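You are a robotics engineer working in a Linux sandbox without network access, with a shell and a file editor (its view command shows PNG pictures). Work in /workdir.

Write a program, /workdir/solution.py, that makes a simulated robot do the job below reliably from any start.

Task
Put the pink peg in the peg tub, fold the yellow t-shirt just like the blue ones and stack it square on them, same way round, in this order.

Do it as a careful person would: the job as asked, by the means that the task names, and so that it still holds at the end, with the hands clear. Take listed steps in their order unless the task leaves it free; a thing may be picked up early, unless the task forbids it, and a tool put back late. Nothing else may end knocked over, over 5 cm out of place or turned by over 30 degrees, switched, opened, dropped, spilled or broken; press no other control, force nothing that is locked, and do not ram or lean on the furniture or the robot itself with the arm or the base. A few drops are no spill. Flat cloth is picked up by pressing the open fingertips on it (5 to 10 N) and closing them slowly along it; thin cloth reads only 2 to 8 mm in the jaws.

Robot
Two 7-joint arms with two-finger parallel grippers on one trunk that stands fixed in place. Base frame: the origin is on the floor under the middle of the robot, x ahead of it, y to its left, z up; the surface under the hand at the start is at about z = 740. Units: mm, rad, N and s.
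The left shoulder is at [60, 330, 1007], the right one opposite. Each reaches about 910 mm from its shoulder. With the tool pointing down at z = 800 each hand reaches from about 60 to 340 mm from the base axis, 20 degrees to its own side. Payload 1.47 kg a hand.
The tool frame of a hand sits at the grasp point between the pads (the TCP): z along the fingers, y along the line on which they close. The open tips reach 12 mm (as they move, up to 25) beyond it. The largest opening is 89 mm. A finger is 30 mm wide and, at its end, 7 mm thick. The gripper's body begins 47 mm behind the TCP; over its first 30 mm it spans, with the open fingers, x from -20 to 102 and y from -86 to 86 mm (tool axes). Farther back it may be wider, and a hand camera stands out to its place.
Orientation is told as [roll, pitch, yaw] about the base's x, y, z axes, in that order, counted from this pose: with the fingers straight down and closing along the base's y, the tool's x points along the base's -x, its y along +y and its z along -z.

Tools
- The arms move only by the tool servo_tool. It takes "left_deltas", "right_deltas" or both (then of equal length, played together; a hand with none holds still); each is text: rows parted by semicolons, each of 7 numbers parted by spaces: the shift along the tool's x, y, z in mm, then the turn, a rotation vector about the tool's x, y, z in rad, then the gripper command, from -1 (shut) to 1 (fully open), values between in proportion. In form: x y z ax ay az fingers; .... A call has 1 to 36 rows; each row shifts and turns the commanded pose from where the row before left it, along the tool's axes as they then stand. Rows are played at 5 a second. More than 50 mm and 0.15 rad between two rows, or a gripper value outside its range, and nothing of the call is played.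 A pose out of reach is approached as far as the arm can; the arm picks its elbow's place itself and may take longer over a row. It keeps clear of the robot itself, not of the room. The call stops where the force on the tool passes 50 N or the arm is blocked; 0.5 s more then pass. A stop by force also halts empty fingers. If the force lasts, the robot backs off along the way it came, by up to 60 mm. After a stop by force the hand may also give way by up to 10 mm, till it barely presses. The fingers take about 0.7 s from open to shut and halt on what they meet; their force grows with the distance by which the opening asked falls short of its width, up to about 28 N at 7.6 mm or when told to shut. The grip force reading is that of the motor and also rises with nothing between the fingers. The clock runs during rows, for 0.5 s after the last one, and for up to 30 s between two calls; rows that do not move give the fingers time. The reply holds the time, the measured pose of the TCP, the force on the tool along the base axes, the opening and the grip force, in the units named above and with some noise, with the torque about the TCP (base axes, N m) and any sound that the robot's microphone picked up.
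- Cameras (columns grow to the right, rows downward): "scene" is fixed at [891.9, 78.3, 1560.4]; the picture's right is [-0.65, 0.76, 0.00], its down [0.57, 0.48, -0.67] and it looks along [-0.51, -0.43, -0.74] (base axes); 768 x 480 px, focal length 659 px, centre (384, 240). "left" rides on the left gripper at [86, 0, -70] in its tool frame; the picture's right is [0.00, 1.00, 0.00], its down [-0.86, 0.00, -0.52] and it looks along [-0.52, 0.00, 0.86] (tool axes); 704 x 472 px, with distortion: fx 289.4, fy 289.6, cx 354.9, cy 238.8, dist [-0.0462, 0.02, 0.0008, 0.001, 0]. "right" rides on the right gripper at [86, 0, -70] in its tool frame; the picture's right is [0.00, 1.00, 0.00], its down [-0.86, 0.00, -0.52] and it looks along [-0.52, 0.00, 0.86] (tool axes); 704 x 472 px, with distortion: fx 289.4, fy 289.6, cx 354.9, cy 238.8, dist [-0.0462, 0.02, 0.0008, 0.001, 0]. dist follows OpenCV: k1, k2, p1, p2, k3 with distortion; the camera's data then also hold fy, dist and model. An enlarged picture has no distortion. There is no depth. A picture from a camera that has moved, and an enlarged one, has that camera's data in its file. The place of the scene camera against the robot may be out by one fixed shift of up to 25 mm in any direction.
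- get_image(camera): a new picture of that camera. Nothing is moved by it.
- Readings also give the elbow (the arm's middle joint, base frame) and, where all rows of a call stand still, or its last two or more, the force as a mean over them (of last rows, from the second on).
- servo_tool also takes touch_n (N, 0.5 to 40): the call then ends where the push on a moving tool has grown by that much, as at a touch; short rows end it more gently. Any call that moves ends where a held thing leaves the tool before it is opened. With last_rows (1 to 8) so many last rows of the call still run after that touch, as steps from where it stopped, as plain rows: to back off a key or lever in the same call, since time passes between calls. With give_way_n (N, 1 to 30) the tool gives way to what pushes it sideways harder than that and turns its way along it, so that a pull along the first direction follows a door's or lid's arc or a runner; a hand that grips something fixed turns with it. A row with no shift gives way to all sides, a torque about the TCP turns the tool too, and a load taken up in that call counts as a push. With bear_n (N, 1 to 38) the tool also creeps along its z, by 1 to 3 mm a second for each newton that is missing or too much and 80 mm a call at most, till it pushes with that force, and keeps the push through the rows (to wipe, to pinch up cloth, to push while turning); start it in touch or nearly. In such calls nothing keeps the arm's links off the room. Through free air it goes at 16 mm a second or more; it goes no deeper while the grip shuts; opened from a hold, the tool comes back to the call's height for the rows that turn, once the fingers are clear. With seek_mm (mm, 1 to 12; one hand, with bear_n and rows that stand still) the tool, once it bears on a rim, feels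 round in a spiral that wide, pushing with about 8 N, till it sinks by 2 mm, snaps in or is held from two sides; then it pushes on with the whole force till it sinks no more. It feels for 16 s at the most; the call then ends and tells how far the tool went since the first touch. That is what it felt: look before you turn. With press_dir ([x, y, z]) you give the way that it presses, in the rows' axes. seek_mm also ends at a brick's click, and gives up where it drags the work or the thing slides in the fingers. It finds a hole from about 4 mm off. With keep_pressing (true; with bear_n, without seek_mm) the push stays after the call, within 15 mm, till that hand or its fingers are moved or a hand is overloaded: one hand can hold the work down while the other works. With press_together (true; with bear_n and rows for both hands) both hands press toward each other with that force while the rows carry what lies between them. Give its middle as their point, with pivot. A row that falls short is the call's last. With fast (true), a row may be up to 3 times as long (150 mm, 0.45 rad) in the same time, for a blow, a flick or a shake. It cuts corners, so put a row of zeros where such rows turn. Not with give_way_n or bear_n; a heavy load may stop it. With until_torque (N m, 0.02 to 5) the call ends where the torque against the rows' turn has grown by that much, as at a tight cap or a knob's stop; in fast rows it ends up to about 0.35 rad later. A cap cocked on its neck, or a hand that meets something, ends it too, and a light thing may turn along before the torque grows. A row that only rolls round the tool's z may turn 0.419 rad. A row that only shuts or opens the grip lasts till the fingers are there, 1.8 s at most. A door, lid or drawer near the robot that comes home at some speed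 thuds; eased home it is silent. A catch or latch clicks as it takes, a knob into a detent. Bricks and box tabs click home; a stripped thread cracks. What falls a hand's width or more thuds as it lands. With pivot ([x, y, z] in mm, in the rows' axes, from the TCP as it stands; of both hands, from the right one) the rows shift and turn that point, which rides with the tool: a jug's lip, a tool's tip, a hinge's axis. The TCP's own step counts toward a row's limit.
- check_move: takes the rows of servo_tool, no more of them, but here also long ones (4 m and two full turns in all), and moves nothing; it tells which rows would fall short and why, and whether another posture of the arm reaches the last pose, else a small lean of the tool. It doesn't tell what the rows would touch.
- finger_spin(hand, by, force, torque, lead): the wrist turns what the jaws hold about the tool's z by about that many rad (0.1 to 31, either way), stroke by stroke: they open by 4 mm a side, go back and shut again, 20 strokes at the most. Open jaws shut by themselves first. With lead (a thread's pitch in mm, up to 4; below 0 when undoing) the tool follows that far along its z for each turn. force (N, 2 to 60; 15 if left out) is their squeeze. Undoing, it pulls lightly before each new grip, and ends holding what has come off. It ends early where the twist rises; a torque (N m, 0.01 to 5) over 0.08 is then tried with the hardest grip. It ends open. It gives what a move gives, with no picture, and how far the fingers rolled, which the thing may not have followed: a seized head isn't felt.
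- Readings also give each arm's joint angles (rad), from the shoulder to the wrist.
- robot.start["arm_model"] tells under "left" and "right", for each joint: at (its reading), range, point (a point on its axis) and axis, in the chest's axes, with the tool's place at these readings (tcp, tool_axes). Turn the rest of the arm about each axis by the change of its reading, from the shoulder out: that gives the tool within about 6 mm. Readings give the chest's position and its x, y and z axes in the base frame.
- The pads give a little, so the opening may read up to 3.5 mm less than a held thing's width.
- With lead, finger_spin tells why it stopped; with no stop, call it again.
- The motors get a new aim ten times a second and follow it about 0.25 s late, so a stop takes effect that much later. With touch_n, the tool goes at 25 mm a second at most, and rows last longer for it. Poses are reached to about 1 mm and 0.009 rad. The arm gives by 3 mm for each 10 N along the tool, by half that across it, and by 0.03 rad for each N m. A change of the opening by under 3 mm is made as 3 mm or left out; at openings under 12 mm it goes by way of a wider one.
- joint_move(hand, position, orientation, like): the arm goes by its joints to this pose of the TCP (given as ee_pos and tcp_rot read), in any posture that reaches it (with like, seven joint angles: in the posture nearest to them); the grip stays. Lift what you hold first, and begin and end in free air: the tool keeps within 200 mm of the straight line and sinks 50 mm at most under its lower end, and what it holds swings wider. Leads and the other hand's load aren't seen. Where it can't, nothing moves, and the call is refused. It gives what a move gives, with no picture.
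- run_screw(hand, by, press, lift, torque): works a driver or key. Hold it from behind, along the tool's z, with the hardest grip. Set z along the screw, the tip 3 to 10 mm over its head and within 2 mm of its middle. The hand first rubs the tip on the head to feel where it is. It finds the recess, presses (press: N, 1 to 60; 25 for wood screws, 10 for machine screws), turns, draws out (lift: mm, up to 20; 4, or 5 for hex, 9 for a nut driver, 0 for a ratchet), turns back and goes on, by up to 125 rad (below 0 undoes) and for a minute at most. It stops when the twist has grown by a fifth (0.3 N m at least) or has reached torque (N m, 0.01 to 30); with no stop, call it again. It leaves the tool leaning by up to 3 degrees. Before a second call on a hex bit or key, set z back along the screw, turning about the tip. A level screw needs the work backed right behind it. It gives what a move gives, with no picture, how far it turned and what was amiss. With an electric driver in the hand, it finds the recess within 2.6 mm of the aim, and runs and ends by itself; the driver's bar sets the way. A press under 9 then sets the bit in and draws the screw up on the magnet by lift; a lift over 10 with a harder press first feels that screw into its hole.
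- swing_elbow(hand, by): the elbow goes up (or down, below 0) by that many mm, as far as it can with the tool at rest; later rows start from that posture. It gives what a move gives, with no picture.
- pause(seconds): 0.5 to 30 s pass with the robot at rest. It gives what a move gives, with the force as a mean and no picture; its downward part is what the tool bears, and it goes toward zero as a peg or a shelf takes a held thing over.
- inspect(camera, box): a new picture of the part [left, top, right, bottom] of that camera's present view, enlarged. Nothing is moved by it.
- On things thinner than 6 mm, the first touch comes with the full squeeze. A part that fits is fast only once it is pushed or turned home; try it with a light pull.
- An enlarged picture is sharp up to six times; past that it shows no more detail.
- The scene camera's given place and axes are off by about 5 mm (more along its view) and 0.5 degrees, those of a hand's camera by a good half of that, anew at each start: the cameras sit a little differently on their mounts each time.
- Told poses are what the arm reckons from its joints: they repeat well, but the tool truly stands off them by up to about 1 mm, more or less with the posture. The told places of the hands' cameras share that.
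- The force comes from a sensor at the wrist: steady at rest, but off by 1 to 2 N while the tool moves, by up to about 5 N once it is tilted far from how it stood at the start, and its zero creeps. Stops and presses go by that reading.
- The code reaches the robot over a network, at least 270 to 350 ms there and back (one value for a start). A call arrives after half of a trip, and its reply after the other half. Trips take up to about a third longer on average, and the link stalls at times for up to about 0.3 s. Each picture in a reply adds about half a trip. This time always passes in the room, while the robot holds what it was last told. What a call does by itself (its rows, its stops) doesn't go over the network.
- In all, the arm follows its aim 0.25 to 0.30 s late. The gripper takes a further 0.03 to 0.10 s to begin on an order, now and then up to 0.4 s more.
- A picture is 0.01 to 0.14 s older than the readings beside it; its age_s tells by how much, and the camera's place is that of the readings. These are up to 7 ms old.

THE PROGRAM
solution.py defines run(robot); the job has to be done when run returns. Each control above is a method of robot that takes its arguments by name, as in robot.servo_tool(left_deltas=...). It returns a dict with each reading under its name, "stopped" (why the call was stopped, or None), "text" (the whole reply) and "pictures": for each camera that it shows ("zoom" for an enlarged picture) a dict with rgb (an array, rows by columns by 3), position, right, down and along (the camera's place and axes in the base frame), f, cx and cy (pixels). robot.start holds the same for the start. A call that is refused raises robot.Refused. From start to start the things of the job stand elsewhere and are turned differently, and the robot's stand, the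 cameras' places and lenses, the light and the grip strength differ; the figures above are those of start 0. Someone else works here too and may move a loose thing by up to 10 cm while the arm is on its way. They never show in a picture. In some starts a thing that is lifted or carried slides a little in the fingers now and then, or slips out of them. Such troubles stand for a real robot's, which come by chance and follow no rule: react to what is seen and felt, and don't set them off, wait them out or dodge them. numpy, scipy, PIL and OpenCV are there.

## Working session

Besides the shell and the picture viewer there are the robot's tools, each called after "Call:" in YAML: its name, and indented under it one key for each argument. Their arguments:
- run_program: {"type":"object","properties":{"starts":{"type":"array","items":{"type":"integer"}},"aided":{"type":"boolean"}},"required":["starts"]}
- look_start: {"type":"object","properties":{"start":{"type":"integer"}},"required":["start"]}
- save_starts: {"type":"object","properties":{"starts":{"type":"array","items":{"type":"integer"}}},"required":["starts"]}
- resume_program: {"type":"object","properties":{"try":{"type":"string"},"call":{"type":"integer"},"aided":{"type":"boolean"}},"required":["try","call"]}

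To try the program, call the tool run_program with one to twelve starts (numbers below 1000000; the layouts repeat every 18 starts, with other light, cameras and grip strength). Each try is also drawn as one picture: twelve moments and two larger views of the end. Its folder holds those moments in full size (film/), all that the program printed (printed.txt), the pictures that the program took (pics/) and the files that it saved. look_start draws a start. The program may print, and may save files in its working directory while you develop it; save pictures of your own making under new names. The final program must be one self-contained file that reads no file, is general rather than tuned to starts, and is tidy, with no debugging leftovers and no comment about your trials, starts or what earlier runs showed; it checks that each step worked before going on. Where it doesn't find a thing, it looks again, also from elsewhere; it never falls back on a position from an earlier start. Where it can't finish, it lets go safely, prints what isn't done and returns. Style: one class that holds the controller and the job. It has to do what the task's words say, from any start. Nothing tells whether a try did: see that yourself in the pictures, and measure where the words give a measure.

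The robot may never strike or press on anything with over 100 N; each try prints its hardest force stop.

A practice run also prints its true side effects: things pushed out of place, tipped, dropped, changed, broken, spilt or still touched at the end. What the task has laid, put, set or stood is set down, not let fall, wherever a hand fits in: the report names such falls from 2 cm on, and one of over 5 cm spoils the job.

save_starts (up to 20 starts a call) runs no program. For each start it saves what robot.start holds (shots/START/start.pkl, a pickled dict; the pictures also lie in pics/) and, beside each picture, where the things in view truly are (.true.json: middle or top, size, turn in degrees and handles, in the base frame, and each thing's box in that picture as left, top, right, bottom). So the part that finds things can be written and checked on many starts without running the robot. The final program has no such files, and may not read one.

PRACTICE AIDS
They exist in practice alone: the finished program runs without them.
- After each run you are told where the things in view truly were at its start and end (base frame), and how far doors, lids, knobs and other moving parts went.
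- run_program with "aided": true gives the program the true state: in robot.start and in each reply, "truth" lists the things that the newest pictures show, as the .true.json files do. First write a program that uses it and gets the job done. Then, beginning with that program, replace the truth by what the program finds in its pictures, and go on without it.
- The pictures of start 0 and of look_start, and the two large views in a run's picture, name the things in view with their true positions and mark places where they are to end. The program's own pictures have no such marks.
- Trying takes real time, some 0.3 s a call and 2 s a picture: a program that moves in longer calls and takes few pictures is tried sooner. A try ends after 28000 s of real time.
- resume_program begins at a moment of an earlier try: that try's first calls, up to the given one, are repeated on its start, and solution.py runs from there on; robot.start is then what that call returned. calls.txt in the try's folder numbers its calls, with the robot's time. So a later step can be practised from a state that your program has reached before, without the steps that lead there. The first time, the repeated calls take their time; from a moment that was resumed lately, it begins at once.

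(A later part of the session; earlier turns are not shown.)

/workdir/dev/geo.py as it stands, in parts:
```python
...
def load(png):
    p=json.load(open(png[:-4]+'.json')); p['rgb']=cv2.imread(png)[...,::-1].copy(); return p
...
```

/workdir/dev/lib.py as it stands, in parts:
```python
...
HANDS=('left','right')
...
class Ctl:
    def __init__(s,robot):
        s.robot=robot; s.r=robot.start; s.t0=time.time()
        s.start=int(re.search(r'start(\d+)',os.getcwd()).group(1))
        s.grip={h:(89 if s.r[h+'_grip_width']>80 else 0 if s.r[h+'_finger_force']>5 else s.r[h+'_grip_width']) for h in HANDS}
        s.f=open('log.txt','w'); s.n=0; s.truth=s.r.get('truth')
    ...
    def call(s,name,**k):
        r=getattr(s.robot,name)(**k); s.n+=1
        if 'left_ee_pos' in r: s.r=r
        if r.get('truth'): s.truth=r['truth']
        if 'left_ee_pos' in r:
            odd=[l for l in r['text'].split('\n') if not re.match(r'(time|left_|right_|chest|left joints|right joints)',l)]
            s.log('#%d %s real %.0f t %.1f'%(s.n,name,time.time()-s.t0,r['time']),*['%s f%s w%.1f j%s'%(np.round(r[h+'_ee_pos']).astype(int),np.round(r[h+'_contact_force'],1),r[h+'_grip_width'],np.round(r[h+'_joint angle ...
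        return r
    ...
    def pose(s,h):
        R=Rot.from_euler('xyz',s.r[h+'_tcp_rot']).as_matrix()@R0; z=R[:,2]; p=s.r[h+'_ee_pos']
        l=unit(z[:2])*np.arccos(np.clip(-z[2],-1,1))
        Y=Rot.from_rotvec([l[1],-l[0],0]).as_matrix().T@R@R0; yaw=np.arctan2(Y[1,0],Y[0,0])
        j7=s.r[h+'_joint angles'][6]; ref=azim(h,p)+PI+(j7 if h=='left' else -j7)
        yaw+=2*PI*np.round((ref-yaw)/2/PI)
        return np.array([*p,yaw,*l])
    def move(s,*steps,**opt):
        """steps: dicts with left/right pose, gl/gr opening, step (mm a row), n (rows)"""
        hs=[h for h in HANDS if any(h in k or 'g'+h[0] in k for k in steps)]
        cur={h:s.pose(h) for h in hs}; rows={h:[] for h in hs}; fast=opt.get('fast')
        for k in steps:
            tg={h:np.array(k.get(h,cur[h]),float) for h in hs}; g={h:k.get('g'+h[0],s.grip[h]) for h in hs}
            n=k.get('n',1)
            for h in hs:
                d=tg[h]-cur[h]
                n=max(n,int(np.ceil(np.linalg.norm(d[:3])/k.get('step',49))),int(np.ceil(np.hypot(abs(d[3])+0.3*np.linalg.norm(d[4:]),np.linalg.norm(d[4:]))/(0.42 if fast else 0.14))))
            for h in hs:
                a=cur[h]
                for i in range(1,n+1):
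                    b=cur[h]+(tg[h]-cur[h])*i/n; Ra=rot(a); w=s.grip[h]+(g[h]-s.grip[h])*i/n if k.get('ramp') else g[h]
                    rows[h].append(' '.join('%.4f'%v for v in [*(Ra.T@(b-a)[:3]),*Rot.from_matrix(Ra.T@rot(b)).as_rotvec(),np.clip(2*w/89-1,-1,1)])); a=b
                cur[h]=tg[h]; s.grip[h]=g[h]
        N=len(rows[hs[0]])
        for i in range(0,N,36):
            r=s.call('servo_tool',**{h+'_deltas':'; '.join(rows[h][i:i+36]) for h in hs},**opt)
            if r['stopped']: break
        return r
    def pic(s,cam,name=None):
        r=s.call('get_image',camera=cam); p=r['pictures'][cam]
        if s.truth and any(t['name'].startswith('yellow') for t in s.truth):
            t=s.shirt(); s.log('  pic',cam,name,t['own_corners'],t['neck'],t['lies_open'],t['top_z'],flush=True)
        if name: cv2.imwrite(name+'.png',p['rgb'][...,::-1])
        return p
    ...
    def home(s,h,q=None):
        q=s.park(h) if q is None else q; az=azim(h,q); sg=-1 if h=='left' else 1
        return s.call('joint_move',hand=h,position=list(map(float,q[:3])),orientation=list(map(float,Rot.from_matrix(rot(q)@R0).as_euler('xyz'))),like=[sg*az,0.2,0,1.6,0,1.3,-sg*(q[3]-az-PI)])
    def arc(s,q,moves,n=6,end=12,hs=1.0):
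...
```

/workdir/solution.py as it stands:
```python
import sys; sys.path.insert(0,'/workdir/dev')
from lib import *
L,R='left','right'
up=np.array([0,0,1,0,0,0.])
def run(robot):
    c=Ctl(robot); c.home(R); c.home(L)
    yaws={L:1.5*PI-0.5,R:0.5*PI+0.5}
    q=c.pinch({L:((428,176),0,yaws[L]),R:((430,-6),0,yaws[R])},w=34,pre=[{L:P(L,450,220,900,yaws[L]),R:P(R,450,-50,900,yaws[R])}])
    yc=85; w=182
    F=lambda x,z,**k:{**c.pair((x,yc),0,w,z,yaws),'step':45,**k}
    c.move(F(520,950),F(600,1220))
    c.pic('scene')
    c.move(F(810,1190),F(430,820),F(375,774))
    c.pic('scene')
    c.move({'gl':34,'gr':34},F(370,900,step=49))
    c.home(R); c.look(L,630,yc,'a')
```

View /workdir/shots/103/pics/000_right.png

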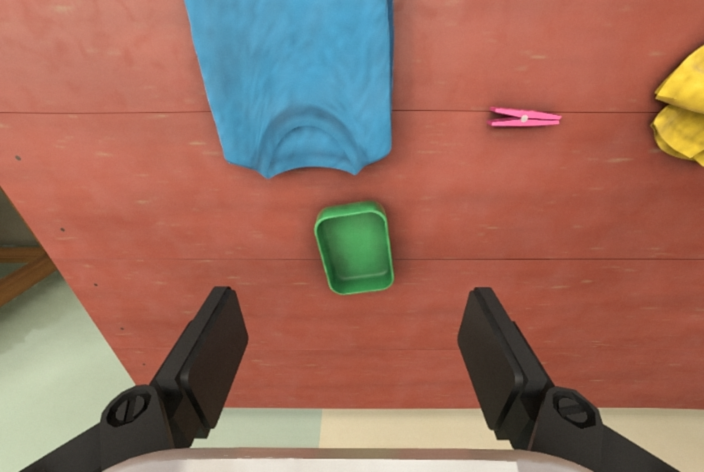

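```bash
mkdir -p /workdir/dev && cd /workdir && cat > dev/core.py <<'E'
"""Puts the peg in its tub, then spreads, folds and stacks the yellow t-shirt."""
import cv2
import numpy as np
from scipy.spatial.transform import Rotation

PI = np.pi
LEFT, RIGHT = HANDS = ('left', 'right')
TABLE = 740.0                       # height of the table top
TIP = 24.3                          # from the TCP to the tips of nearly shut fingers
REACH = 634.0                       # longest distance from shoulder to wrist that is asked for
DOWN = np.diag([-1.0, 1.0, -1.0])   # tool axes at zero roll, pitch and yaw
UP = np.array([0, 0, 1.0, 0, 0, 0])
CELL = 2.0                          # the table map: rows run along x, columns along y
MAP_X, MAP_Y = np.arange(200, 1100, CELL), np.arange(-1000, 1000, CELL)
HUES = {'yellow': (30, 75, 115), 'green': (85, 170, 60), 'blue': (180, 240, 75),
        'pink': (295, 354, 80), 'red': (357, 384, 80)}      # hue from, hue to, least saturation
LEAST_AREA = {'yellow': 6000, 'green': 3500, 'blue': 15000, 'pink': 350, 'red': 40000}


class ShirtJob:
    """A pose is (x, y, z of the fingertips, yaw, lean toward x, lean toward y)."""

    def __init__(self, robot):
        self.robot = robot
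        self.now = robot.start
        chest, axes = np.array(self.now['chest position']), np.array(self.now['chest axes'])
        self.shoulder = {h: chest + np.array(self.now['arm_model'][h]['point'][1]) @ axes for h in HANDS}
        self.grip = dict.fromkeys(HANDS, 89.0)
        self.seen = {}              # colour -> table points of that thing, as last seen
        self.edge = np.inf          # x of the table's near edge

    # ------------------------------------------------------------------ geometry

    @staticmethod
    def unit(v):
        return np.asarray(v, float) / (np.linalg.norm(v) + 1e-9)

    @staticmethod
    def heading(v):
        return np.arctan2(v[1], v[0])

    @staticmethod
    def along(angle):
        return np.array([np.cos(angle), np.sin(angle)])

    @staticmethod
    def wrap(angle):
        return (angle + PI) % (2 * PI) - PI

    @staticmethod
    def axes(pose):
        lean, yaw = Rotation.from_rotvec([[pose[5], -pose[4], 0], [0, 0, pose[3]]]).as_matrix()
        return lean @ yaw @ DOWN

    def tcp(self, pose):
        return pose[:3] - TIP * self.axes(pose)[:, 2]

    def bearing(self, hand, xy):
        return self.heading(np.asarray(xy)[:2] - self.shoulder[hand][:2])

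    def reaches(self, hand, pose):
        tool = self.axes(pose)[:, 2]
        wrist = pose[:3] - (247 + TIP) * tool - self.shoulder[hand]
        depth = wrist @ tool
        return np.hypot(depth, np.linalg.norm(wrist - depth * tool) - 76) < REACH

    def leaning(self, hand, xy, z, yaw=PI, most=1.5):
        """The pose that leans away from the shoulder as little as the reach asks, or None."""
        bearing = self.bearing(hand, xy)
        yaw = bearing + PI + np.clip(yaw - bearing - PI, -2.3, 2.3)
        for lean in np.arange(0, most + 0.01, 0.05):
            pose = np.array([*xy, z, yaw, *(lean * self.along(bearing))])
            if self.reaches(hand, pose):
                return pose
        return None

    def pinch_pose(self, hand, xy, closing, freedom=1.5, z=TABLE + 3):
        """A pose with both fingertips level at xy that closes about along the given heading, or None."""
        options = []
        for turn in np.arange(-freedom, freedom + 0.01, 0.1):
            first = self.bearing(hand, xy) + PI / 2
            yaw = first + (closing + turn - PI / 2 - first) % PI
            outward = -self.along(yaw)
            for tilt in np.arange(0, 0.71, 0.05):
                pose = np.array([*(xy + min(10, 80 * tilt) * outward), z + 10 * np.sin(tilt), yaw, *(tilt * outward)])
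                if self.reaches(hand, pose + 40 * UP):
                    options.append((0.5 * turn ** 2 + tilt ** 2 + 0.3 * tilt, len(options), pose))
                    break
        return min(options)[2] if options else None

    # ------------------------------------------------------------------ moving

    def call(self, tool, **arguments):
        try:
            reply = getattr(self.robot, tool)(**arguments)
        except self.robot.Refused as refusal:
            raise RuntimeError(f'{tool} was refused: {refusal}') from None
        if 'left_ee_pos' in reply:
            self.now = reply
        return reply

    def pose(self, hand):
        axes = Rotation.from_euler('xyz', self.now[hand + '_tcp_rot']).as_matrix() @ DOWN
        tips = np.array(self.now[hand + '_ee_pos']) + TIP * axes[:, 2]
        lean = self.unit(axes[:2, 2]) * np.arccos(np.clip(-axes[2, 2], -1, 1))
        yaw = self.heading(-(Rotation.from_rotvec([-lean[1], lean[0], 0]).as_matrix() @ axes)[:2, 0])
        wrist = self.now[hand + '_joint angles'][6] * (1 if hand == LEFT else -1)
        near = self.bearing(hand, tips) + PI + wrist
        return np.array([*tips, near + self.wrap(yaw - near), *lean])

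    def row(self, start, end, width):
        axes = self.axes(start)
        shift = axes.T @ (self.tcp(end) - self.tcp(start))
        turn = Rotation.from_matrix(axes.T @ self.axes(end)).as_rotvec()
        return ' '.join(f'{v:.4f}' for v in (*shift, *turn, np.clip(2 * width / 89 - 1, -1, 1)))

    def move(self, *steps, hands=None, **options):
        """Plays steps: dicts with a pose for each hand that moves, and 'grip' (mm), 'pace' (mm a row), 'rows'."""
        hands = hands or [h for h in HANDS if any(h in step for step in steps)]
        at = {h: self.pose(h) for h in hands}
        rows = {h: [] for h in hands}
        for step in steps:
            if any(step.get(h, 0) is None for h in hands):
                raise RuntimeError('a pose is out of reach')
            change = {h: step.get(h, at[h]) - at[h] for h in hands}
            count = step.get('rows', 1)
            for d in change.values():
                lean = np.linalg.norm(d[4:])
                count = max(count, (np.linalg.norm(d[:3]) + TIP * lean) / step.get('pace', 48),
                            np.hypot(abs(d[3]) + 0.6 * lean, lean) / 0.14)
            count = int(np.ceil(count))
            for h, d in change.items():
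                self.grip[h] = step.get('grip', self.grip[h])
                rows[h] += [self.row(at[h] + d * i / count, at[h] + d * (i + 1) / count, self.grip[h])
                            for i in range(count)]
                at[h] = at[h] + d
        feeling = 'touch_n' in options or 'bear_n' in options
        for first in range(0, len(rows[hands[0]]), 36):
            reply = self.call('servo_tool', **options,
                              **{h + '_deltas': '; '.join(rows[h][first:first + 36]) for h in hands})
            if reply['stopped']:
                break
        if not feeling and any(np.linalg.norm(self.pose(h)[:3] - at[h][:3]) > 15 for h in hands):
            raise RuntimeError(f'a move fell short ({reply["stopped"]})')
        return reply

    def swing(self, hand, pose):
        """Goes through free air by the joints, into the posture with the elbow up."""
        bearing, side = self.bearing(hand, pose), -1 if hand == LEFT else 1
        turn = Rotation.from_matrix(self.axes(pose) @ DOWN).as_euler('xyz')
        self.call('joint_move', hand=hand, position=self.tcp(pose).tolist(), orientation=turn.tolist(),
                  like=[side * bearing, 0.2, 0, 1.6, 0, 1.3, -side * (pose[3] - bearing - PI)])
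        if np.linalg.norm(self.pose(hand)[:3] - pose[:3]) > 15:
            raise RuntimeError(f'the {hand} arm did not arrive')

    def park(self, hand):
        pose = self.leaning(hand, (self.shoulder[hand][:2] + (450, 0)) * (1, 1.4), TABLE + 250)
        if np.linalg.norm(self.pose(hand)[:3] - pose[:3]) > 15:
            self.swing(hand, pose)

    # ------------------------------------------------------------------ seeing

    @staticmethod
    def project(picture, points):
        ray = points - np.array(picture['position'])
        depth = np.maximum(ray @ np.array(picture['along']), 1)
        x, y = ray @ np.array(picture['right']) / depth, ray @ np.array(picture['down']) / depth
        k1, k2, p1, p2, k3 = picture['dist']
        r2 = np.minimum(x * x + y * y, 3)
        gain = 1 + r2 * (k1 + r2 * (k2 + r2 * k3))
        return (picture['cx'] + picture['f'] * (x * gain + 2 * p1 * x * y + p2 * (r2 + 2 * x * x)),
                picture['cy'] + picture['fy'] * (y * gain + 2 * p2 * x * y + p1 * (r2 + 2 * y * y)))

    def top_view(self, picture, z):
        """The picture laid on the map at that height, and the cells that it shows clear of the fingers."""
        grid = np.stack([*np.meshgrid(MAP_X, MAP_Y, indexing='ij'), np.full((len(MAP_X), len(MAP_Y)), z)], -1)
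        u, v = (c.astype(np.float32) for c in self.project(picture, grid))
        shown = (u > 1) & (u < picture['rgb'].shape[1] - 2) & (v > 1) & (v < picture['cy'] + 40)
        return cv2.remap(np.ascontiguousarray(picture['rgb']), u, v, cv2.INTER_LINEAR) * shown[..., None], shown

    @staticmethod
    def disc(radius):
        return cv2.getStructuringElement(cv2.MORPH_ELLIPSE, (2 * radius + 1,) * 2)

    def patch(self, view, colour):
        """The largest patch of that colour in a top view, with its holes filled, or None."""
        hsv = cv2.cvtColor(view, cv2.COLOR_RGB2HSV_FULL)
        low, high, saturation = HUES[colour]
        mask = ((hsv[..., 0] * (360 / 256) - low) % 360 < high - low) & (hsv[..., 1] > saturation) & (hsv[..., 2] > 35)
        mask = cv2.morphologyEx(mask.astype(np.uint8), cv2.MORPH_CLOSE, self.disc(1))
        mask = cv2.morphologyEx(mask, cv2.MORPH_OPEN, self.disc(1))
        outlines = cv2.findContours(mask, cv2.RETR_EXTERNAL, cv2.CHAIN_APPROX_NONE)[0]
        outline = max(outlines, key=cv2.contourArea, default=None)
        if outline is None or cv2.contourArea(outline) * CELL ** 2 < LEAST_AREA[colour]:
            return None
        return cv2.drawContours(np.zeros_like(mask), [outline], 0, 1, -1)

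    @staticmethod
    def points(mask):
        return np.argwhere(mask) * CELL + (MAP_X[0], MAP_Y[0])

    @staticmethod
    def outline(mask):
        outline = cv2.findContours(mask, cv2.RETR_EXTERNAL, cv2.CHAIN_APPROX_NONE)[0][0]
        return outline[:, 0, ::-1] * CELL + (MAP_X[0], MAP_Y[0])

    def cut_off(self, mask, shown):
        return (cv2.dilate(mask, self.disc(2)) > 0) & ~shown

    def remember(self, view, shown):
        for colour in HUES:
            mask = self.patch(view, colour)
            if mask is None:
                continue
            if colour == 'red':
                self.edge = min(self.edge, np.percentile(self.points(mask)[:, 0], 0.3))
            elif colour not in self.seen or not self.cut_off(mask, shown).any():
                self.seen[colour] = self.points(mask)

    def view_pose(self, hand, xy):
        """A high pose from which the hand's camera has xy in the middle of what it sees."""
        for z in (465, 420, 360, 300):
            for lean in np.arange(0.3, 0.75, 0.1):
                pose = np.array([0, xy[1], TABLE + z, PI, lean, 0])
                camera = self.axes(pose) @ (86, 0, -70 - TIP)
                pose[0] = max(xy[0] - camera[0] - (z + camera[2]) * np.tan(lean - 0.3), 330)
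                if self.reaches(hand, pose):
                    return pose
        return None

    def look_from_above(self, xy, z):
        hand = LEFT if xy[1] > -60 else RIGHT
        self.park(RIGHT if hand == LEFT else LEFT)
        pose = self.view_pose(hand, np.minimum(xy, (720, 600)))
        if pose is None:
            raise RuntimeError('no view is within reach')
        self.swing(hand, pose)
        if self.grip[hand] < 89:
            self.move({'grip': 89, 'rows': 2}, hands=[hand])
        return self.top_view(self.call('get_image', camera=hand)['pictures'][hand], z)

    def find(self, colour, z=TABLE + 4, near=None):
        """Looks for a thing, first where it is expected, then all over the table; gives its patch and the view."""
        if near is None and colour in self.seen:
            near = self.seen[colour].mean(0)
        sweep = [(x, y) for x in (560, 720) for y in (0, 450, -450)]
        for xy in ([] if near is None else [near]) + sweep:
            view, shown = self.look_from_above(xy, z)
            mask = self.patch(view, colour)
            if mask is not None:
                break
        else:
            raise RuntimeError(f'the {colour} thing is nowhere to be seen')
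        for _ in range(2):
            cut = self.cut_off(mask, shown)
            if cut.any():
                more, more_shown = self.look_from_above((self.points(cut).mean(0) + self.points(mask).mean(0)) / 2, z)
                view, shown = np.where(shown[..., None], view, more), shown | more_shown
                mask = self.patch(view, colour)
        self.remember(view, shown)
        self.seen[colour] = self.points(mask)
        return mask, view

    def box(self, points):
        """Middle, heading of the long side, length and width of the least rectangle round the points."""
        middle, size, angle = cv2.minAreaRect(points.astype(np.float32))
        return np.array(middle), np.radians(angle + 90 * (size[1] > size[0])), max(size), min(size)

    def glance(self, hand, colour, z):
        """Where that thing is in the hand's present view, or None."""
        view, _ = self.top_view(self.call('get_image', camera=hand)['pictures'][hand], z)
        mask = self.patch(view, colour)
        if mask is None:
            return None
        self.seen[colour] = self.points(mask)
        return self.box(self.seen[colour])

    # ------------------------------------------------------------------ the peg

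    def peg_poses(self, hands, peg, tub, tilts):
        """Hand and poses at the peg and in the tub, tilted alike so that the peg stays level."""
        options = []
        for hand in hands:
            for tilt in tilts:
                ends = []
                for (xy, heading, *_), turns in ((peg, [0]), (tub, [0, 0.25, -0.25, 0.5, -0.5])):
                    for turn in turns:
                        first = self.bearing(hand, xy) + PI / 2
                        yaw = first + (heading + turn - first) % PI
                        outward = -self.along(yaw)
                        pose = np.array([*(xy + 14 * np.sin(tilt) * outward), TABLE + 3 + 13 * np.sin(tilt),
                                         yaw, *(tilt * outward)])
                        if self.reaches(hand, pose + 50 * UP):
                            ends.append(pose)
                            break
                if len(ends) == 2:
                    options.append((tilt + abs(turn) + np.linalg.norm(peg[0] - self.shoulder[hand][:2]) / 5000,
                                    len(options), (hand, tilt, *ends)))
        return min(options)[2] if options else None

    def hover(self, hand, pose, height):
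        above = pose + height * UP
        return above if self.reaches(hand, above) else self.leaning(hand, pose[:2], above[2], pose[3])

    def peg_in_tub(self):
        tub = self.box(self.points(self.find('green', TABLE + 20)[0]))
        peg = self.box(self.points(self.find('pink', TABLE + 12)[0]))
        return np.linalg.norm(peg[0] - tub[0]) < tub[3] / 2

    def take_peg(self):
        """Picks the peg up; gives the hand and its tilt. Out of one hand's reach, the tub is None."""
        tilts = np.arange(0, 0.61, 0.1)
        peg, tub = self.box(self.seen['pink']), self.box(self.seen['green'])
        for attempt in range(5):
            plan = self.peg_poses(HANDS, peg, tub, tilts)
            relay = plan is None
            plan = plan or self.peg_poses(HANDS, peg, self.relay_spot(), tilts)
            if plan is None:
                raise RuntimeError('the peg is out of reach')
            hand, tilt, pose, _ = plan
            self.park(RIGHT if hand == LEFT else LEFT)
            above = self.hover(hand, pose, 110)
            if np.linalg.norm(self.pose(hand)[:3] - above[:3]) > 60 or abs(self.pose(hand)[3] - above[3]) > 0.5:
                self.swing(hand, above + 60 * UP if self.reaches(hand, above + 60 * UP) else above)
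            self.move({hand: above, 'grip': 60})
            before, peg = peg, self.glance(hand, 'pink', TABLE + 12)
            if peg is None:
                raise RuntimeError('the peg is no longer where it was')
            if np.linalg.norm(peg[0] - before[0]) < 4 and abs(np.sin(peg[1] - before[1])) < 0.1:
                break
        self.move({hand: pose + 45 * UP, 'grip': 44, 'rows': 2})
        self.move({hand: pose, 'pace': 5}, touch_n=4)
        self.move({'grip': 0}, hands=[hand])
        self.move({hand: pose + 20 * UP, 'pace': 15}, {hand: self.hover(hand, pose, 150)})
        if not 7 < self.now[hand + '_grip_width'] < 30:
            raise RuntimeError('the peg is not in the hand')
        return hand, tilt, relay

    def relay_spot(self):
        """A bare spot that both hands reach."""
        things = np.vstack([self.seen[c][::20] for c in ('yellow', 'green', 'blue') if c in self.seen])
        spots = [np.array([x, y]) for x in np.arange(self.edge + 70, 700, 30) for y in range(-150, 200, 30)]
        return max(spots, key=lambda s: min(np.linalg.norm(things - s, axis=1).min(), 70) - abs(s[1]) / 10), 0

    def move_peg(self):
        hand, tilt, relay = self.take_peg()
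        tub = self.relay_spot() if relay else self.box(self.seen['green'])
        for _ in range(4):
            plan = self.peg_poses([hand], (self.shoulder[hand][:2] + (400, 0), 0), tub, [tilt])
            if plan is None:
                relay, tub = True, self.relay_spot()
                continue
            pose = plan[3]
            self.move({hand: self.hover(hand, pose, 150), 'pace': 35})
            if relay:
                break
            before, tub = tub, self.glance(hand, 'green', TABLE + 25)
            if tub is None:
                relay, tub = True, self.relay_spot()
            elif np.linalg.norm(tub[0] - before[0]) < 8:
                break
        self.move({hand: pose + 45 * UP, 'pace': 30})
        self.move({hand: pose, 'pace': 4}, touch_n=3)
        self.move({'grip': 36, 'rows': 2}, {hand: pose + 50 * UP, 'pace': 25}, {hand: self.hover(hand, pose, 150)})

    def put_peg_away(self):
        for _ in range(6):
            try:
                if self.peg_in_tub():
                    return True
                self.move_peg()
            except RuntimeError as trouble:
                self.recover(trouble)
        return False

    # ------------------------------------------------------------------ handling cloth

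    def pinch(self, poses, width=36, force=7):
        """Presses the open fingertips on the cloth at these poses and closes them."""
        hands = [h for h in HANDS if h in poses]
        for hand in HANDS:
            self.park(hand)
        self.move({**{h: self.hover(h, poses[h], 170) for h in hands}, 'grip': width},
                  {h: poses[h] + 40 * UP for h in hands}, {h: poses[h] + 22 * UP for h in hands})
        self.move({**{h: poses[h] - 4 * UP for h in hands}, 'pace': 5}, touch_n=4)
        gap = max(self.pose(h)[2] - poses[h][2] for h in hands) if len(hands) > 1 else 0
        self.move({'rows': 2 + int(max(gap, 0) / 3)}, {'grip': 0}, hands=hands, bear_n=force)
        return {h: self.pose(h) for h in hands}

    def check_hold(self, hands):
        if any(self.now[h + '_grip_width'] < 0.8 for h in hands):
            raise RuntimeError('the cloth is not in the hand')

    def let_go(self, hands, width=36):
        at = {h: self.pose(h) for h in hands}
        self.move({'grip': width}, {**{h: at[h] + 30 * UP for h in hands}, 'pace': 30},
                  {h: self.hover(h, at[h], 170) for h in hands})

    def recover(self, trouble):
        """Sets down whatever is held, opens and lifts the hands."""
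        print('retrying:', trouble)
        try:
            holding = [h for h in HANDS if self.grip[h] == 0 and self.now[h + '_grip_width'] > 0.8]
            if holding:
                at = {h: self.pose(h) for h in holding}
                low = {h: self.leaning(h, (np.clip(at[h][0], self.edge + 80, self.edge + 250), at[h][1]),
                                       min(at[h][2], TABLE + 100), at[h][3]) for h in holding}
                self.move(low)
                self.move({**{h: np.array([*low[h][:2], TABLE + 8, *low[h][3:]]) for h in holding}, 'pace': 5},
                          touch_n=3)
        except RuntimeError:
            pass
        for hand in HANDS:
            try:
                if self.grip[hand] == 0 or self.pose(hand)[2] < TABLE + 160:
                    self.let_go([hand])
            except RuntimeError:
                pass

    def free_from(self):
        """The least y at which the table is clear of the pile and the tub."""
        return max(self.seen[c][:, 1].max() for c in ('blue', 'green')) + 25

    def pair(self, middle, heading, span, z, turns):
        """Poses of two hands; heading points from the right one to the left, turns are their yaws against it."""
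        return {h: self.leaning(h, middle + side * span / 2 * self.along(heading), z, heading + turns[h])
                for h, side in ((LEFT, 1), (RIGHT, -1))}

    def pair_poses(self, left, right, turn=0.0):
        """Pinch poses for two points, closing about along the line between them plus turn, or None."""
        heading = self.heading(left - right)
        poses = {h: self.pinch_pose(h, xy, heading + turn) for h, xy in ((LEFT, left), (RIGHT, right))}
        return None if any(p is None for p in poses.values()) else poses

    def hang(self, poses):
        """Lifts the cloth by two points and draws it taut between them; gives the span and the hands' turns."""
        at = self.pinch(poses)
        between = at[LEFT][:2] - at[RIGHT][:2]
        span, heading = np.linalg.norm(between), PI / 2 + self.wrap(self.heading(between) - PI / 2)
        start = (at[LEFT][:2] + at[RIGHT][:2]) / 2
        turns = {h: at[h][3] - heading for h in HANDS}
        self.move({**{h: self.hover(h, at[h], 60) for h in HANDS}, 'pace': 30})
        self.check_hold(HANDS)
        end = np.array([self.edge + 130, max(0, self.free_from() + span / 2)])
        self.move(*[self.pair(start + (end - start) * t, heading + (PI / 2 - heading) * t, span - 10,
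                              TABLE + 60 + 400 * t, turns) for t in (0.25, 0.5, 0.75, 1)])
        self.check_hold(HANDS)
        end[1] = max(0, self.free_from() + 280)
        self.move({**self.pair(end, PI / 2, 560, TABLE + 460, turns), 'pace': 5}, touch_n=2.2)
        return self.pose(LEFT)[1] - self.pose(RIGHT)[1] - 6, turns

    def lay(self, span, turns, length=440):
        """Lays the hanging cloth down by drawing it toward the robot; gives where the held points end."""
        end = np.array([self.edge + 30, max(0, self.free_from() + span / 2)])
        far = length + 20
        while any(p is None for p in self.pair(end + (far, 0), PI / 2, span, TABLE + length + 15, turns).values()):
            far -= 10
        self.move(self.pair(end + (far, 0), PI / 2, span, TABLE + length + 15, turns),
                  {**self.pair(end + (45, 0), PI / 2, span, TABLE + 45, turns), 'pace': 40},
                  {**self.pair(end, PI / 2, span, TABLE + 9, turns), 'pace': 30})
        self.check_hold(HANDS)
        ends = {h: self.pose(h)[:2] for h in HANDS}
        self.let_go(HANDS)
        return ends

    def string_out(self, xy, inward):
        """Lifts the cloth by one point and lays it in a line, with that point at the right end."""
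        end = np.array([self.edge + 120, max(self.free_from() + 20, -250)])
        poses = {h: self.pinch_pose(h, xy, inward + PI / 2) for h in HANDS}
        hand = LEFT if poses[LEFT] is not None else RIGHT
        if poses[hand] is None:
            raise RuntimeError('the shirt is out of reach')
        at = self.pinch({hand: poses[hand]})[hand]
        self.move({hand: self.hover(hand, at, 80)})
        self.check_hold([hand])
        path = [(end + (0, 400), 540), (end + (0, 500), 520), (end + (0, 40), 50), (end, 9)]
        self.move({hand: self.leaning(hand, (xy + end + (0, 400)) / 2, TABLE + 400)},
                  *[{hand: self.leaning(hand, p, TABLE + z), 'pace': 45} for p, z in path])
        self.check_hold([hand])
        self.let_go([hand])
        return end

    def inside(self, mask, corner, depth=13):
        """The spot that lies a little way into the cloth from a corner, and the heading of that way."""
        points = self.points(mask)
        inward = self.unit(points[np.linalg.norm(points - corner, axis=1) < 35].mean(0) - corner)
        return corner + depth * inward, self.heading(inward)

    # ------------------------------------------------------------------ the job

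    def survey(self):
        for hand in HANDS:
            self.remember(*self.top_view(self.now['pictures'][hand], TABLE + 4))
        for hand in sorted(HANDS, key=lambda h: -abs(self.pose(h)[1])):
            self.park(hand)
        self.find('blue')
E
cat > dev/wrap.py <<'E'

# ---------------------------------------------------------------- practice wrapper
import os, re, time, pickle, traceback
class Dev(ShirtJob):
    def __init__(s, robot):
        st = robot.start
        if 'arm_model' not in st:
            st = dict(st); st['arm_model'] = pickle.load(open('/workdir/shots/0/start.pkl', 'rb'))['arm_model']
            class R:
                start = st
                def __getattr__(self, k): return getattr(robot, k)
            super().__init__(R())
            s.grip = {h: (89 if st[h+'_grip_width'] > 80 else 0 if st[h+'_finger_force'] > 5 else st[h+'_grip_width']) for h in HANDS}
        else:
            super().__init__(robot)
        s.f = open('log.txt', 'w'); s.n = 0; s.t0 = time.time(); s.truth = st.get('truth'); s.k = 0; s.last = None
        s.start = int(re.search(r'start(\d+)', os.getcwd()).group(1)); s.run_no = int(os.path.basename(os.getcwd())[:3])
    def log(s, *a): print(*a, file=s.f, flush=True)
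    def call(s, tool, **k):
        try: r = super().call(tool, **k)
        except RuntimeError as e:
            s.log('REFUSED', e); raise
        s.n += 1
        if r.get('truth'): s.truth = r['truth']
        if tool == 'check_move': s.log('#%d check' % s.n, r['text'][:400].replace('\n', ' | '))
        elif 'left_ee_pos' in r and tool != 'get_image':
            odd = [l for l in r['text'].split('\n') if not re.match(r'(time|left_|right_|chest|left joints|right joints)', l)]
            s.log('#%d %s %.0f/%.0f' % (s.n, tool[:5], time.time()-s.t0, r['time']), *['%s f%s w%.1f j%s' % (s.pose(h)[:3].round().astype(int), np.round(r[h+'_contact_force'], 1), r[h+'_grip_width'], np.round(r[h+'_joint angles'], 1)[[0, 1, 2, 6]]) for h in HANDS], [re.sub('the force on the tool changed.*', 'touch', o)[:200] for o in odd] or '')
        return r
    def shirt(s):
        return next((t for t in s.truth or [] if t['name'].startswith('yellow')), None)
    def px(s, p): return (int((s.y1-p[1])/CELL), int((MAP_X[-1]-100-p[0])/CELL))
    def find(s, colour, *a, **k):
        mask, view = super().find(colour, *a, **k)
        s.k += 1; c = s.points(mask).mean(0); j = int(np.clip((c[1]-MAP_Y[0])/CELL, 180, len(MAP_Y)-180)); s.y1 = MAP_Y[j+179]
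        s.last = np.ascontiguousarray(view[30:-50, j-180:j+180][::-1, ::-1, ::-1]); s.name = 'v%02d_%s.png' % (s.k, colour)
        t = s.shirt(); txt = '#%d' % s.n
        if colour == 'yellow':
            pickle.dump(dict(view=cv2.imencode('.png', view)[1], truth=t, edge=s.edge, n=s.n, held=getattr(s, 'held', None)), open('v%02d.pkl' % s.k, 'wb'))
            if t:
                for i, p in enumerate(t['own_corners']): cv2.putText(s.last, 'HHSS'[i], s.px(p), 0, .4, (255, 0, 0), 1)
                cv2.putText(s.last, 'N', s.px(t['neck']), 0, .4, (255, 0, 0), 1); txt += ' %.2f' % t['lies_open']
                s.log('  truth', t['own_corners'], t['neck'], t['lies_open'], t['top_z'])
        cv2.putText(s.last, txt, (4, 30), 0, .45, (255, 255, 255), 1); cv2.imwrite(s.name, s.last)
        s.log('  FOUND', s.name, c.round(), 'area', mask.sum()*4, 'edge', s.edge)
        return mask, view
    def pinch(s, poses, *a, **k):
        if s.last is not None:
            for h, q in poses.items():
                d = 18*s.along(q[3]+PI/2); cv2.line(s.last, s.px(q[:2]-d), s.px(q[:2]+d), (0, 255, 0) if h == LEFT else (255, 255, 255), 2)
            cv2.imwrite(s.name, s.last)
        s.log('  PINCH', {h: q.round(2).tolist() for h, q in poses.items()})
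        return super().pinch(poses, *a, **k)
    def recover(s, trouble):
        s.log('  TROUBLE', trouble); return super().recover(trouble)
E
cat > dev/exp.py <<'E'
def run(robot):
    s = Dev(robot)
    s.survey()
    s.log('PEG', s.put_peg_away())
    held = None; line = None
    for cyc in range(6):
        try:
            mask, view = s.find('yellow', near=None if cyc == 0 else (s.edge+220, max(0, s.free_from()+220)))
            o = s.outline(mask); c = s.points(mask).mean(0)
            if cyc == 5: break
            if cyc == 0 and s.start % 2 == 0 or (held is None and line is None and cyc):
                p = o[np.argmax(np.linalg.norm(o-c, axis=1))]
                line = s.string_out(*s.inside(mask, p)); continue
            if held is None:
                D = np.linalg.norm(o[:, None]-o[None], axis=2); i, j = np.unravel_index(D.argmax(), D.shape)
                cands = [sorted([o[i], o[j]], key=lambda p: -p[1])]
            else:
                apex = o[np.argmax(o[:, 0])]
                ends = {h: o[np.argmax(o @ s.unit(np.array([-0.5, sg])) - 0.3*np.linalg.norm(o-held[h], axis=1))] for h, sg in ((LEFT, 1), (RIGHT, -1))}
                cands = sorted([[apex, ends[RIGHT]], [ends[LEFT], apex]], key=lambda p: np.linalg.norm(p[0]-p[1]))
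            held = line = None
            for a, b in cands:
                poses = s.pair_poses(s.inside(mask, a)[0], s.inside(mask, b)[0])
                if poses and np.linalg.norm(a-b) > 200: break
            else:
                s.log('no pair'); line = s.string_out(*s.inside(mask, cands[0][0])); continue
            for h in HANDS: s.park(h)
            s.call('check_move', **{h+'_deltas': s.row(s.pose(h), s.hover(h, poses[h], 170), 36)+';'+s.row(s.hover(h, poses[h], 170), poses[h], 36) for h in HANDS})
            span, turns = s.hang(poses); s.log('  SPAN', span)
            held = s.held = s.lay(span, turns)
        except RuntimeError as e:
            s.recover(e)
E
cat dev/core.py dev/wrap.py dev/exp.py > solution.py; python3 - <<'E'
import sys,pickle,time,numpy as np
sys.path.insert(0,'/workdir')
import solution as S, glob, json
class R: pass
for n in list(range(18))+list(range(100,120)):
    R.start=pickle.load(open(f'/workdir/shots/{n}/start.pkl','rb')); j=S.ShirtJob(R); t=time.time()
    for h in S.HANDS: j.remember(*j.top_view(R.start['pictures'][h],744))
    T={}
    for f in glob.glob(f'/workdir/shots/{n}/pics/*.true.json'):
        for x in json.load(open(f))['things']: T.setdefault(x['name'],x)
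    peg=(np.array(T['pink peg']['centre'][:2]),np.radians(T['pink peg']['yaw'])); tub=(np.array(T['tee peg tub']['top'][:2]),np.radians(T['tee peg tub']['yaw']))
    pl=j.peg_poses(S.HANDS,peg,tub,np.arange(0,.61,.1))
    print(n,j.edge,{k:v.mean(0).round().tolist() for k,v in j.seen.items()},pl and pl[:2],'%.1f'%(time.time()-t))
print(j.pose('left'),j.shoulder)
E
```

```text
0 322.0 {'yellow': [527.0, -133.0], 'blue': [495.0, -542.0]} ('right', np.float64(0.0)) 0.1
1 326.0 {'yellow': [592.0, 52.0], 'green': [652.0, -412.0], 'blue': [503.0, -327.0], 'pink': [575.0, -147.0]} ('right', np.float64(0.0)) 0.1
2 324.0 {'yellow': [533.0, 164.0], 'green': [645.0, -405.0], 'blue': [478.0, -338.0]} ('right', np.float64(0.0)) 0.1
3 322.0 {'yellow': [545.0, 175.0], 'blue': [482.0, -206.0], 'pink': [619.0, -21.0]} ('right', np.float64(0.0)) 0.1
4 328.0 {'yellow': [570.0, -65.0], 'green': [636.0, -508.0], 'blue': [486.0, -436.0], 'pink': [598.0, -217.0]} ('right', np.float64(0.0)) 0.1
5 372.33000000000004 {'yellow': [515.0, 201.0], 'blue': [517.0, -185.0], 'pink': [625.0, -14.0]} ('right', np.float64(0.0)) 0.1
6 372.0 {'yellow': [569.0, 401.0], 'blue': [528.0, -104.0]} ('left', np.float64(0.6000000000000001)) 0.1
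7 374.0 {'yellow': [580.0, 221.0], 'blue': [520.0, -304.0]} ('right', np.float64(0.0)) 0.1
8 416.0 {'yellow': [606.0, 95.0], 'blue': [560.0, -281.0]} ('right', np.float64(0.0)) 0.1
9 326.0 {'yellow': [573.0, 139.0], 'green': [647.0, -306.0], 'blue': [486.0, -239.0]} ('right', np.float64(0.0)) 0.1
10 328.0 {'yellow': [508.0, 69.0], 'blue': [552.0, -304.0]} ('right', np.float64(0.0)) 0.1
11 324.0 {'yellow': [467.0, 330.0], 'blue': [485.0, -136.0]} ('left', np.float64(0.5)) 0.1
12 324.0 {'yellow': [545.0, 45.0], 'blue': [485.0, -335.0], 'green': [646.0, -398.0], 'pink': [660.0, -260.0]} ('right', np.float64(0.0)) 0.1
13 328.0 {'yellow': [497.0, 163.0], 'pink': [541.0, -110.0], 'blue': [490.0, -357.0]} ('right', np.float64(0.0)) 0.1
14 328.0 {'yellow': [542.0, 168.0], 'blue': [479.0, -229.0], 'pink': [611.0, -47.0], 'green': [639.0, -301.0]} ('right', np.float64(0.0)) 0.1
15 378.0 {'yellow': [586.0, 443.0], 'blue': [536.0, 25.0]} None 0.1
16 324.0 {'yellow': [549.0, 387.0], 'blue': [481.0, -35.0], 'green': [643.0, -99.0], 'pink': [656.0, 124.0]} ('left', np.float64(0.30000000000000004)) 0.1
17 322.0 {'yellow': [557.0, 407.0], 'blue': [481.0, -34.0], 'pink': [579.0, 241.0], 'green': [660.0, -100.0]} ('left', np.float64(0.30000000000000004)) 0.1
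100 326.0 {'yellow': [506.0, 64.0], 'blue': [530.0, -323.0], 'green': [647.0, -501.0]} ('right', np.float64(0.0)) 0.1
101 324.0 {'yellow': [466.0, 327.0], 'blue': [481.0, -141.0]} ('left', np.float64(0.5)) 0.1
102 328.0 {'yellow': [548.0, 49.0], 'blue': [485.0, -336.0]} ('right', np.float64(0.0)) 0.1
103 328.0 {'yellow': [482.0, 133.0], 'blue': [491.0, -368.0], 'pink': [536.0, -109.0], 'green': [703.0, -294.0]} ('right', np.float64(0.0)) 0.1
104 328.0 {'yellow': [552.0, 167.0], 'blue': [486.0, -226.0], 'pink': [620.0, -48.0]} ('right', np.float64(0.0)) 0.1
105 378.0 {'yellow': [619.0, 429.0], 'blue': [533.0, 30.0], 'green': [702.0, -46.0]} None 0.1
106 330.0 {'yellow': [570.0, 386.0], 'green': [646.0, -75.0], 'pink': [659.0, 128.0], 'blue': [485.0, -36.0]} ('left', np.float64(0.30000000000000004)) 0.1
107 322.0 {'yellow': [561.0, 399.0], 'blue': [482.0, -50.0], 'pink': [583.0, 240.0]} ('left', np.float64(0.30000000000000004)) 0.1
108 326.0 {'yellow': [547.0, -111.0], 'green': [643.0, -605.0], 'blue': [485.0, -558.0]} ('right', np.float64(0.0)) 0.1
109 328.0 {'yellow': [588.0, 50.0], 'green': [637.0, -389.0], 'blue': [508.0, -305.0], 'pink': [575.0, -144.0]} ('right', np.float64(0.0)) 0.1
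110 328.0 {'yellow': [526.0, 160.0], 'green': [647.0, -406.0], 'blue': [480.0, -336.0]} ('right', np.float64(0.0)) 0.1
111 326.0 {'yellow': [569.0, 168.0], 'green': [645.0, -314.0], 'blue': [490.0, -208.0], 'pink': [617.0, -26.0]} ('right', np.float64(0.0)) 0.1
112 322.0 {'yellow': [571.0, -69.0], 'pink': [588.0, -217.0], 'blue': [477.0, -435.0]} ('right', np.float64(0.0)) 0.1
113 370.0 {'yellow': [528.0, 203.0], 'blue': [530.0, -202.0], 'pink': [628.0, -6.0]} ('right', np.float64(0.0)) 0.1
114 360.0 {'yellow': [562.0, 404.0], 'blue': [521.0, -96.0]} ('left', np.float64(0.6000000000000001)) 0.1
115 374.0 {'yellow': [602.0, 209.0], 'blue': [535.0, -291.0]} ('right', np.float64(0.0)) 0.1
116 420.0 {'yellow': [618.0, 93.0], 'blue': [571.0, -290.0]} ('right', np.float64(0.0)) 0.1
117 328.0 {'yellow': [564.0, 145.0], 'blue': [488.0, -234.0], 'green': [645.0, -302.0]} ('right', np.float64(0.0)) 0.1
118 326.0 {'yellow': [512.0, 67.0], 'blue': [547.0, -303.0]} ('right', np.float64(0.0)) 0.1
119 326.0 {'yellow': [475.0, 359.0], 'green': [638.0, -205.0], 'blue': [482.0, -138.0]} ('left', np.float64(0.5)) 0.1
[ 4.41151400e+02  3.01000000e+02  1.01660005e+03  0.00000000e+00
 -1.99999900e-03  0.00000000e+00] {'left': array([  60.032,  329.876, 1007.2  ]), 'right': array([  59.768, -330.124, 1007.2  ])}
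```

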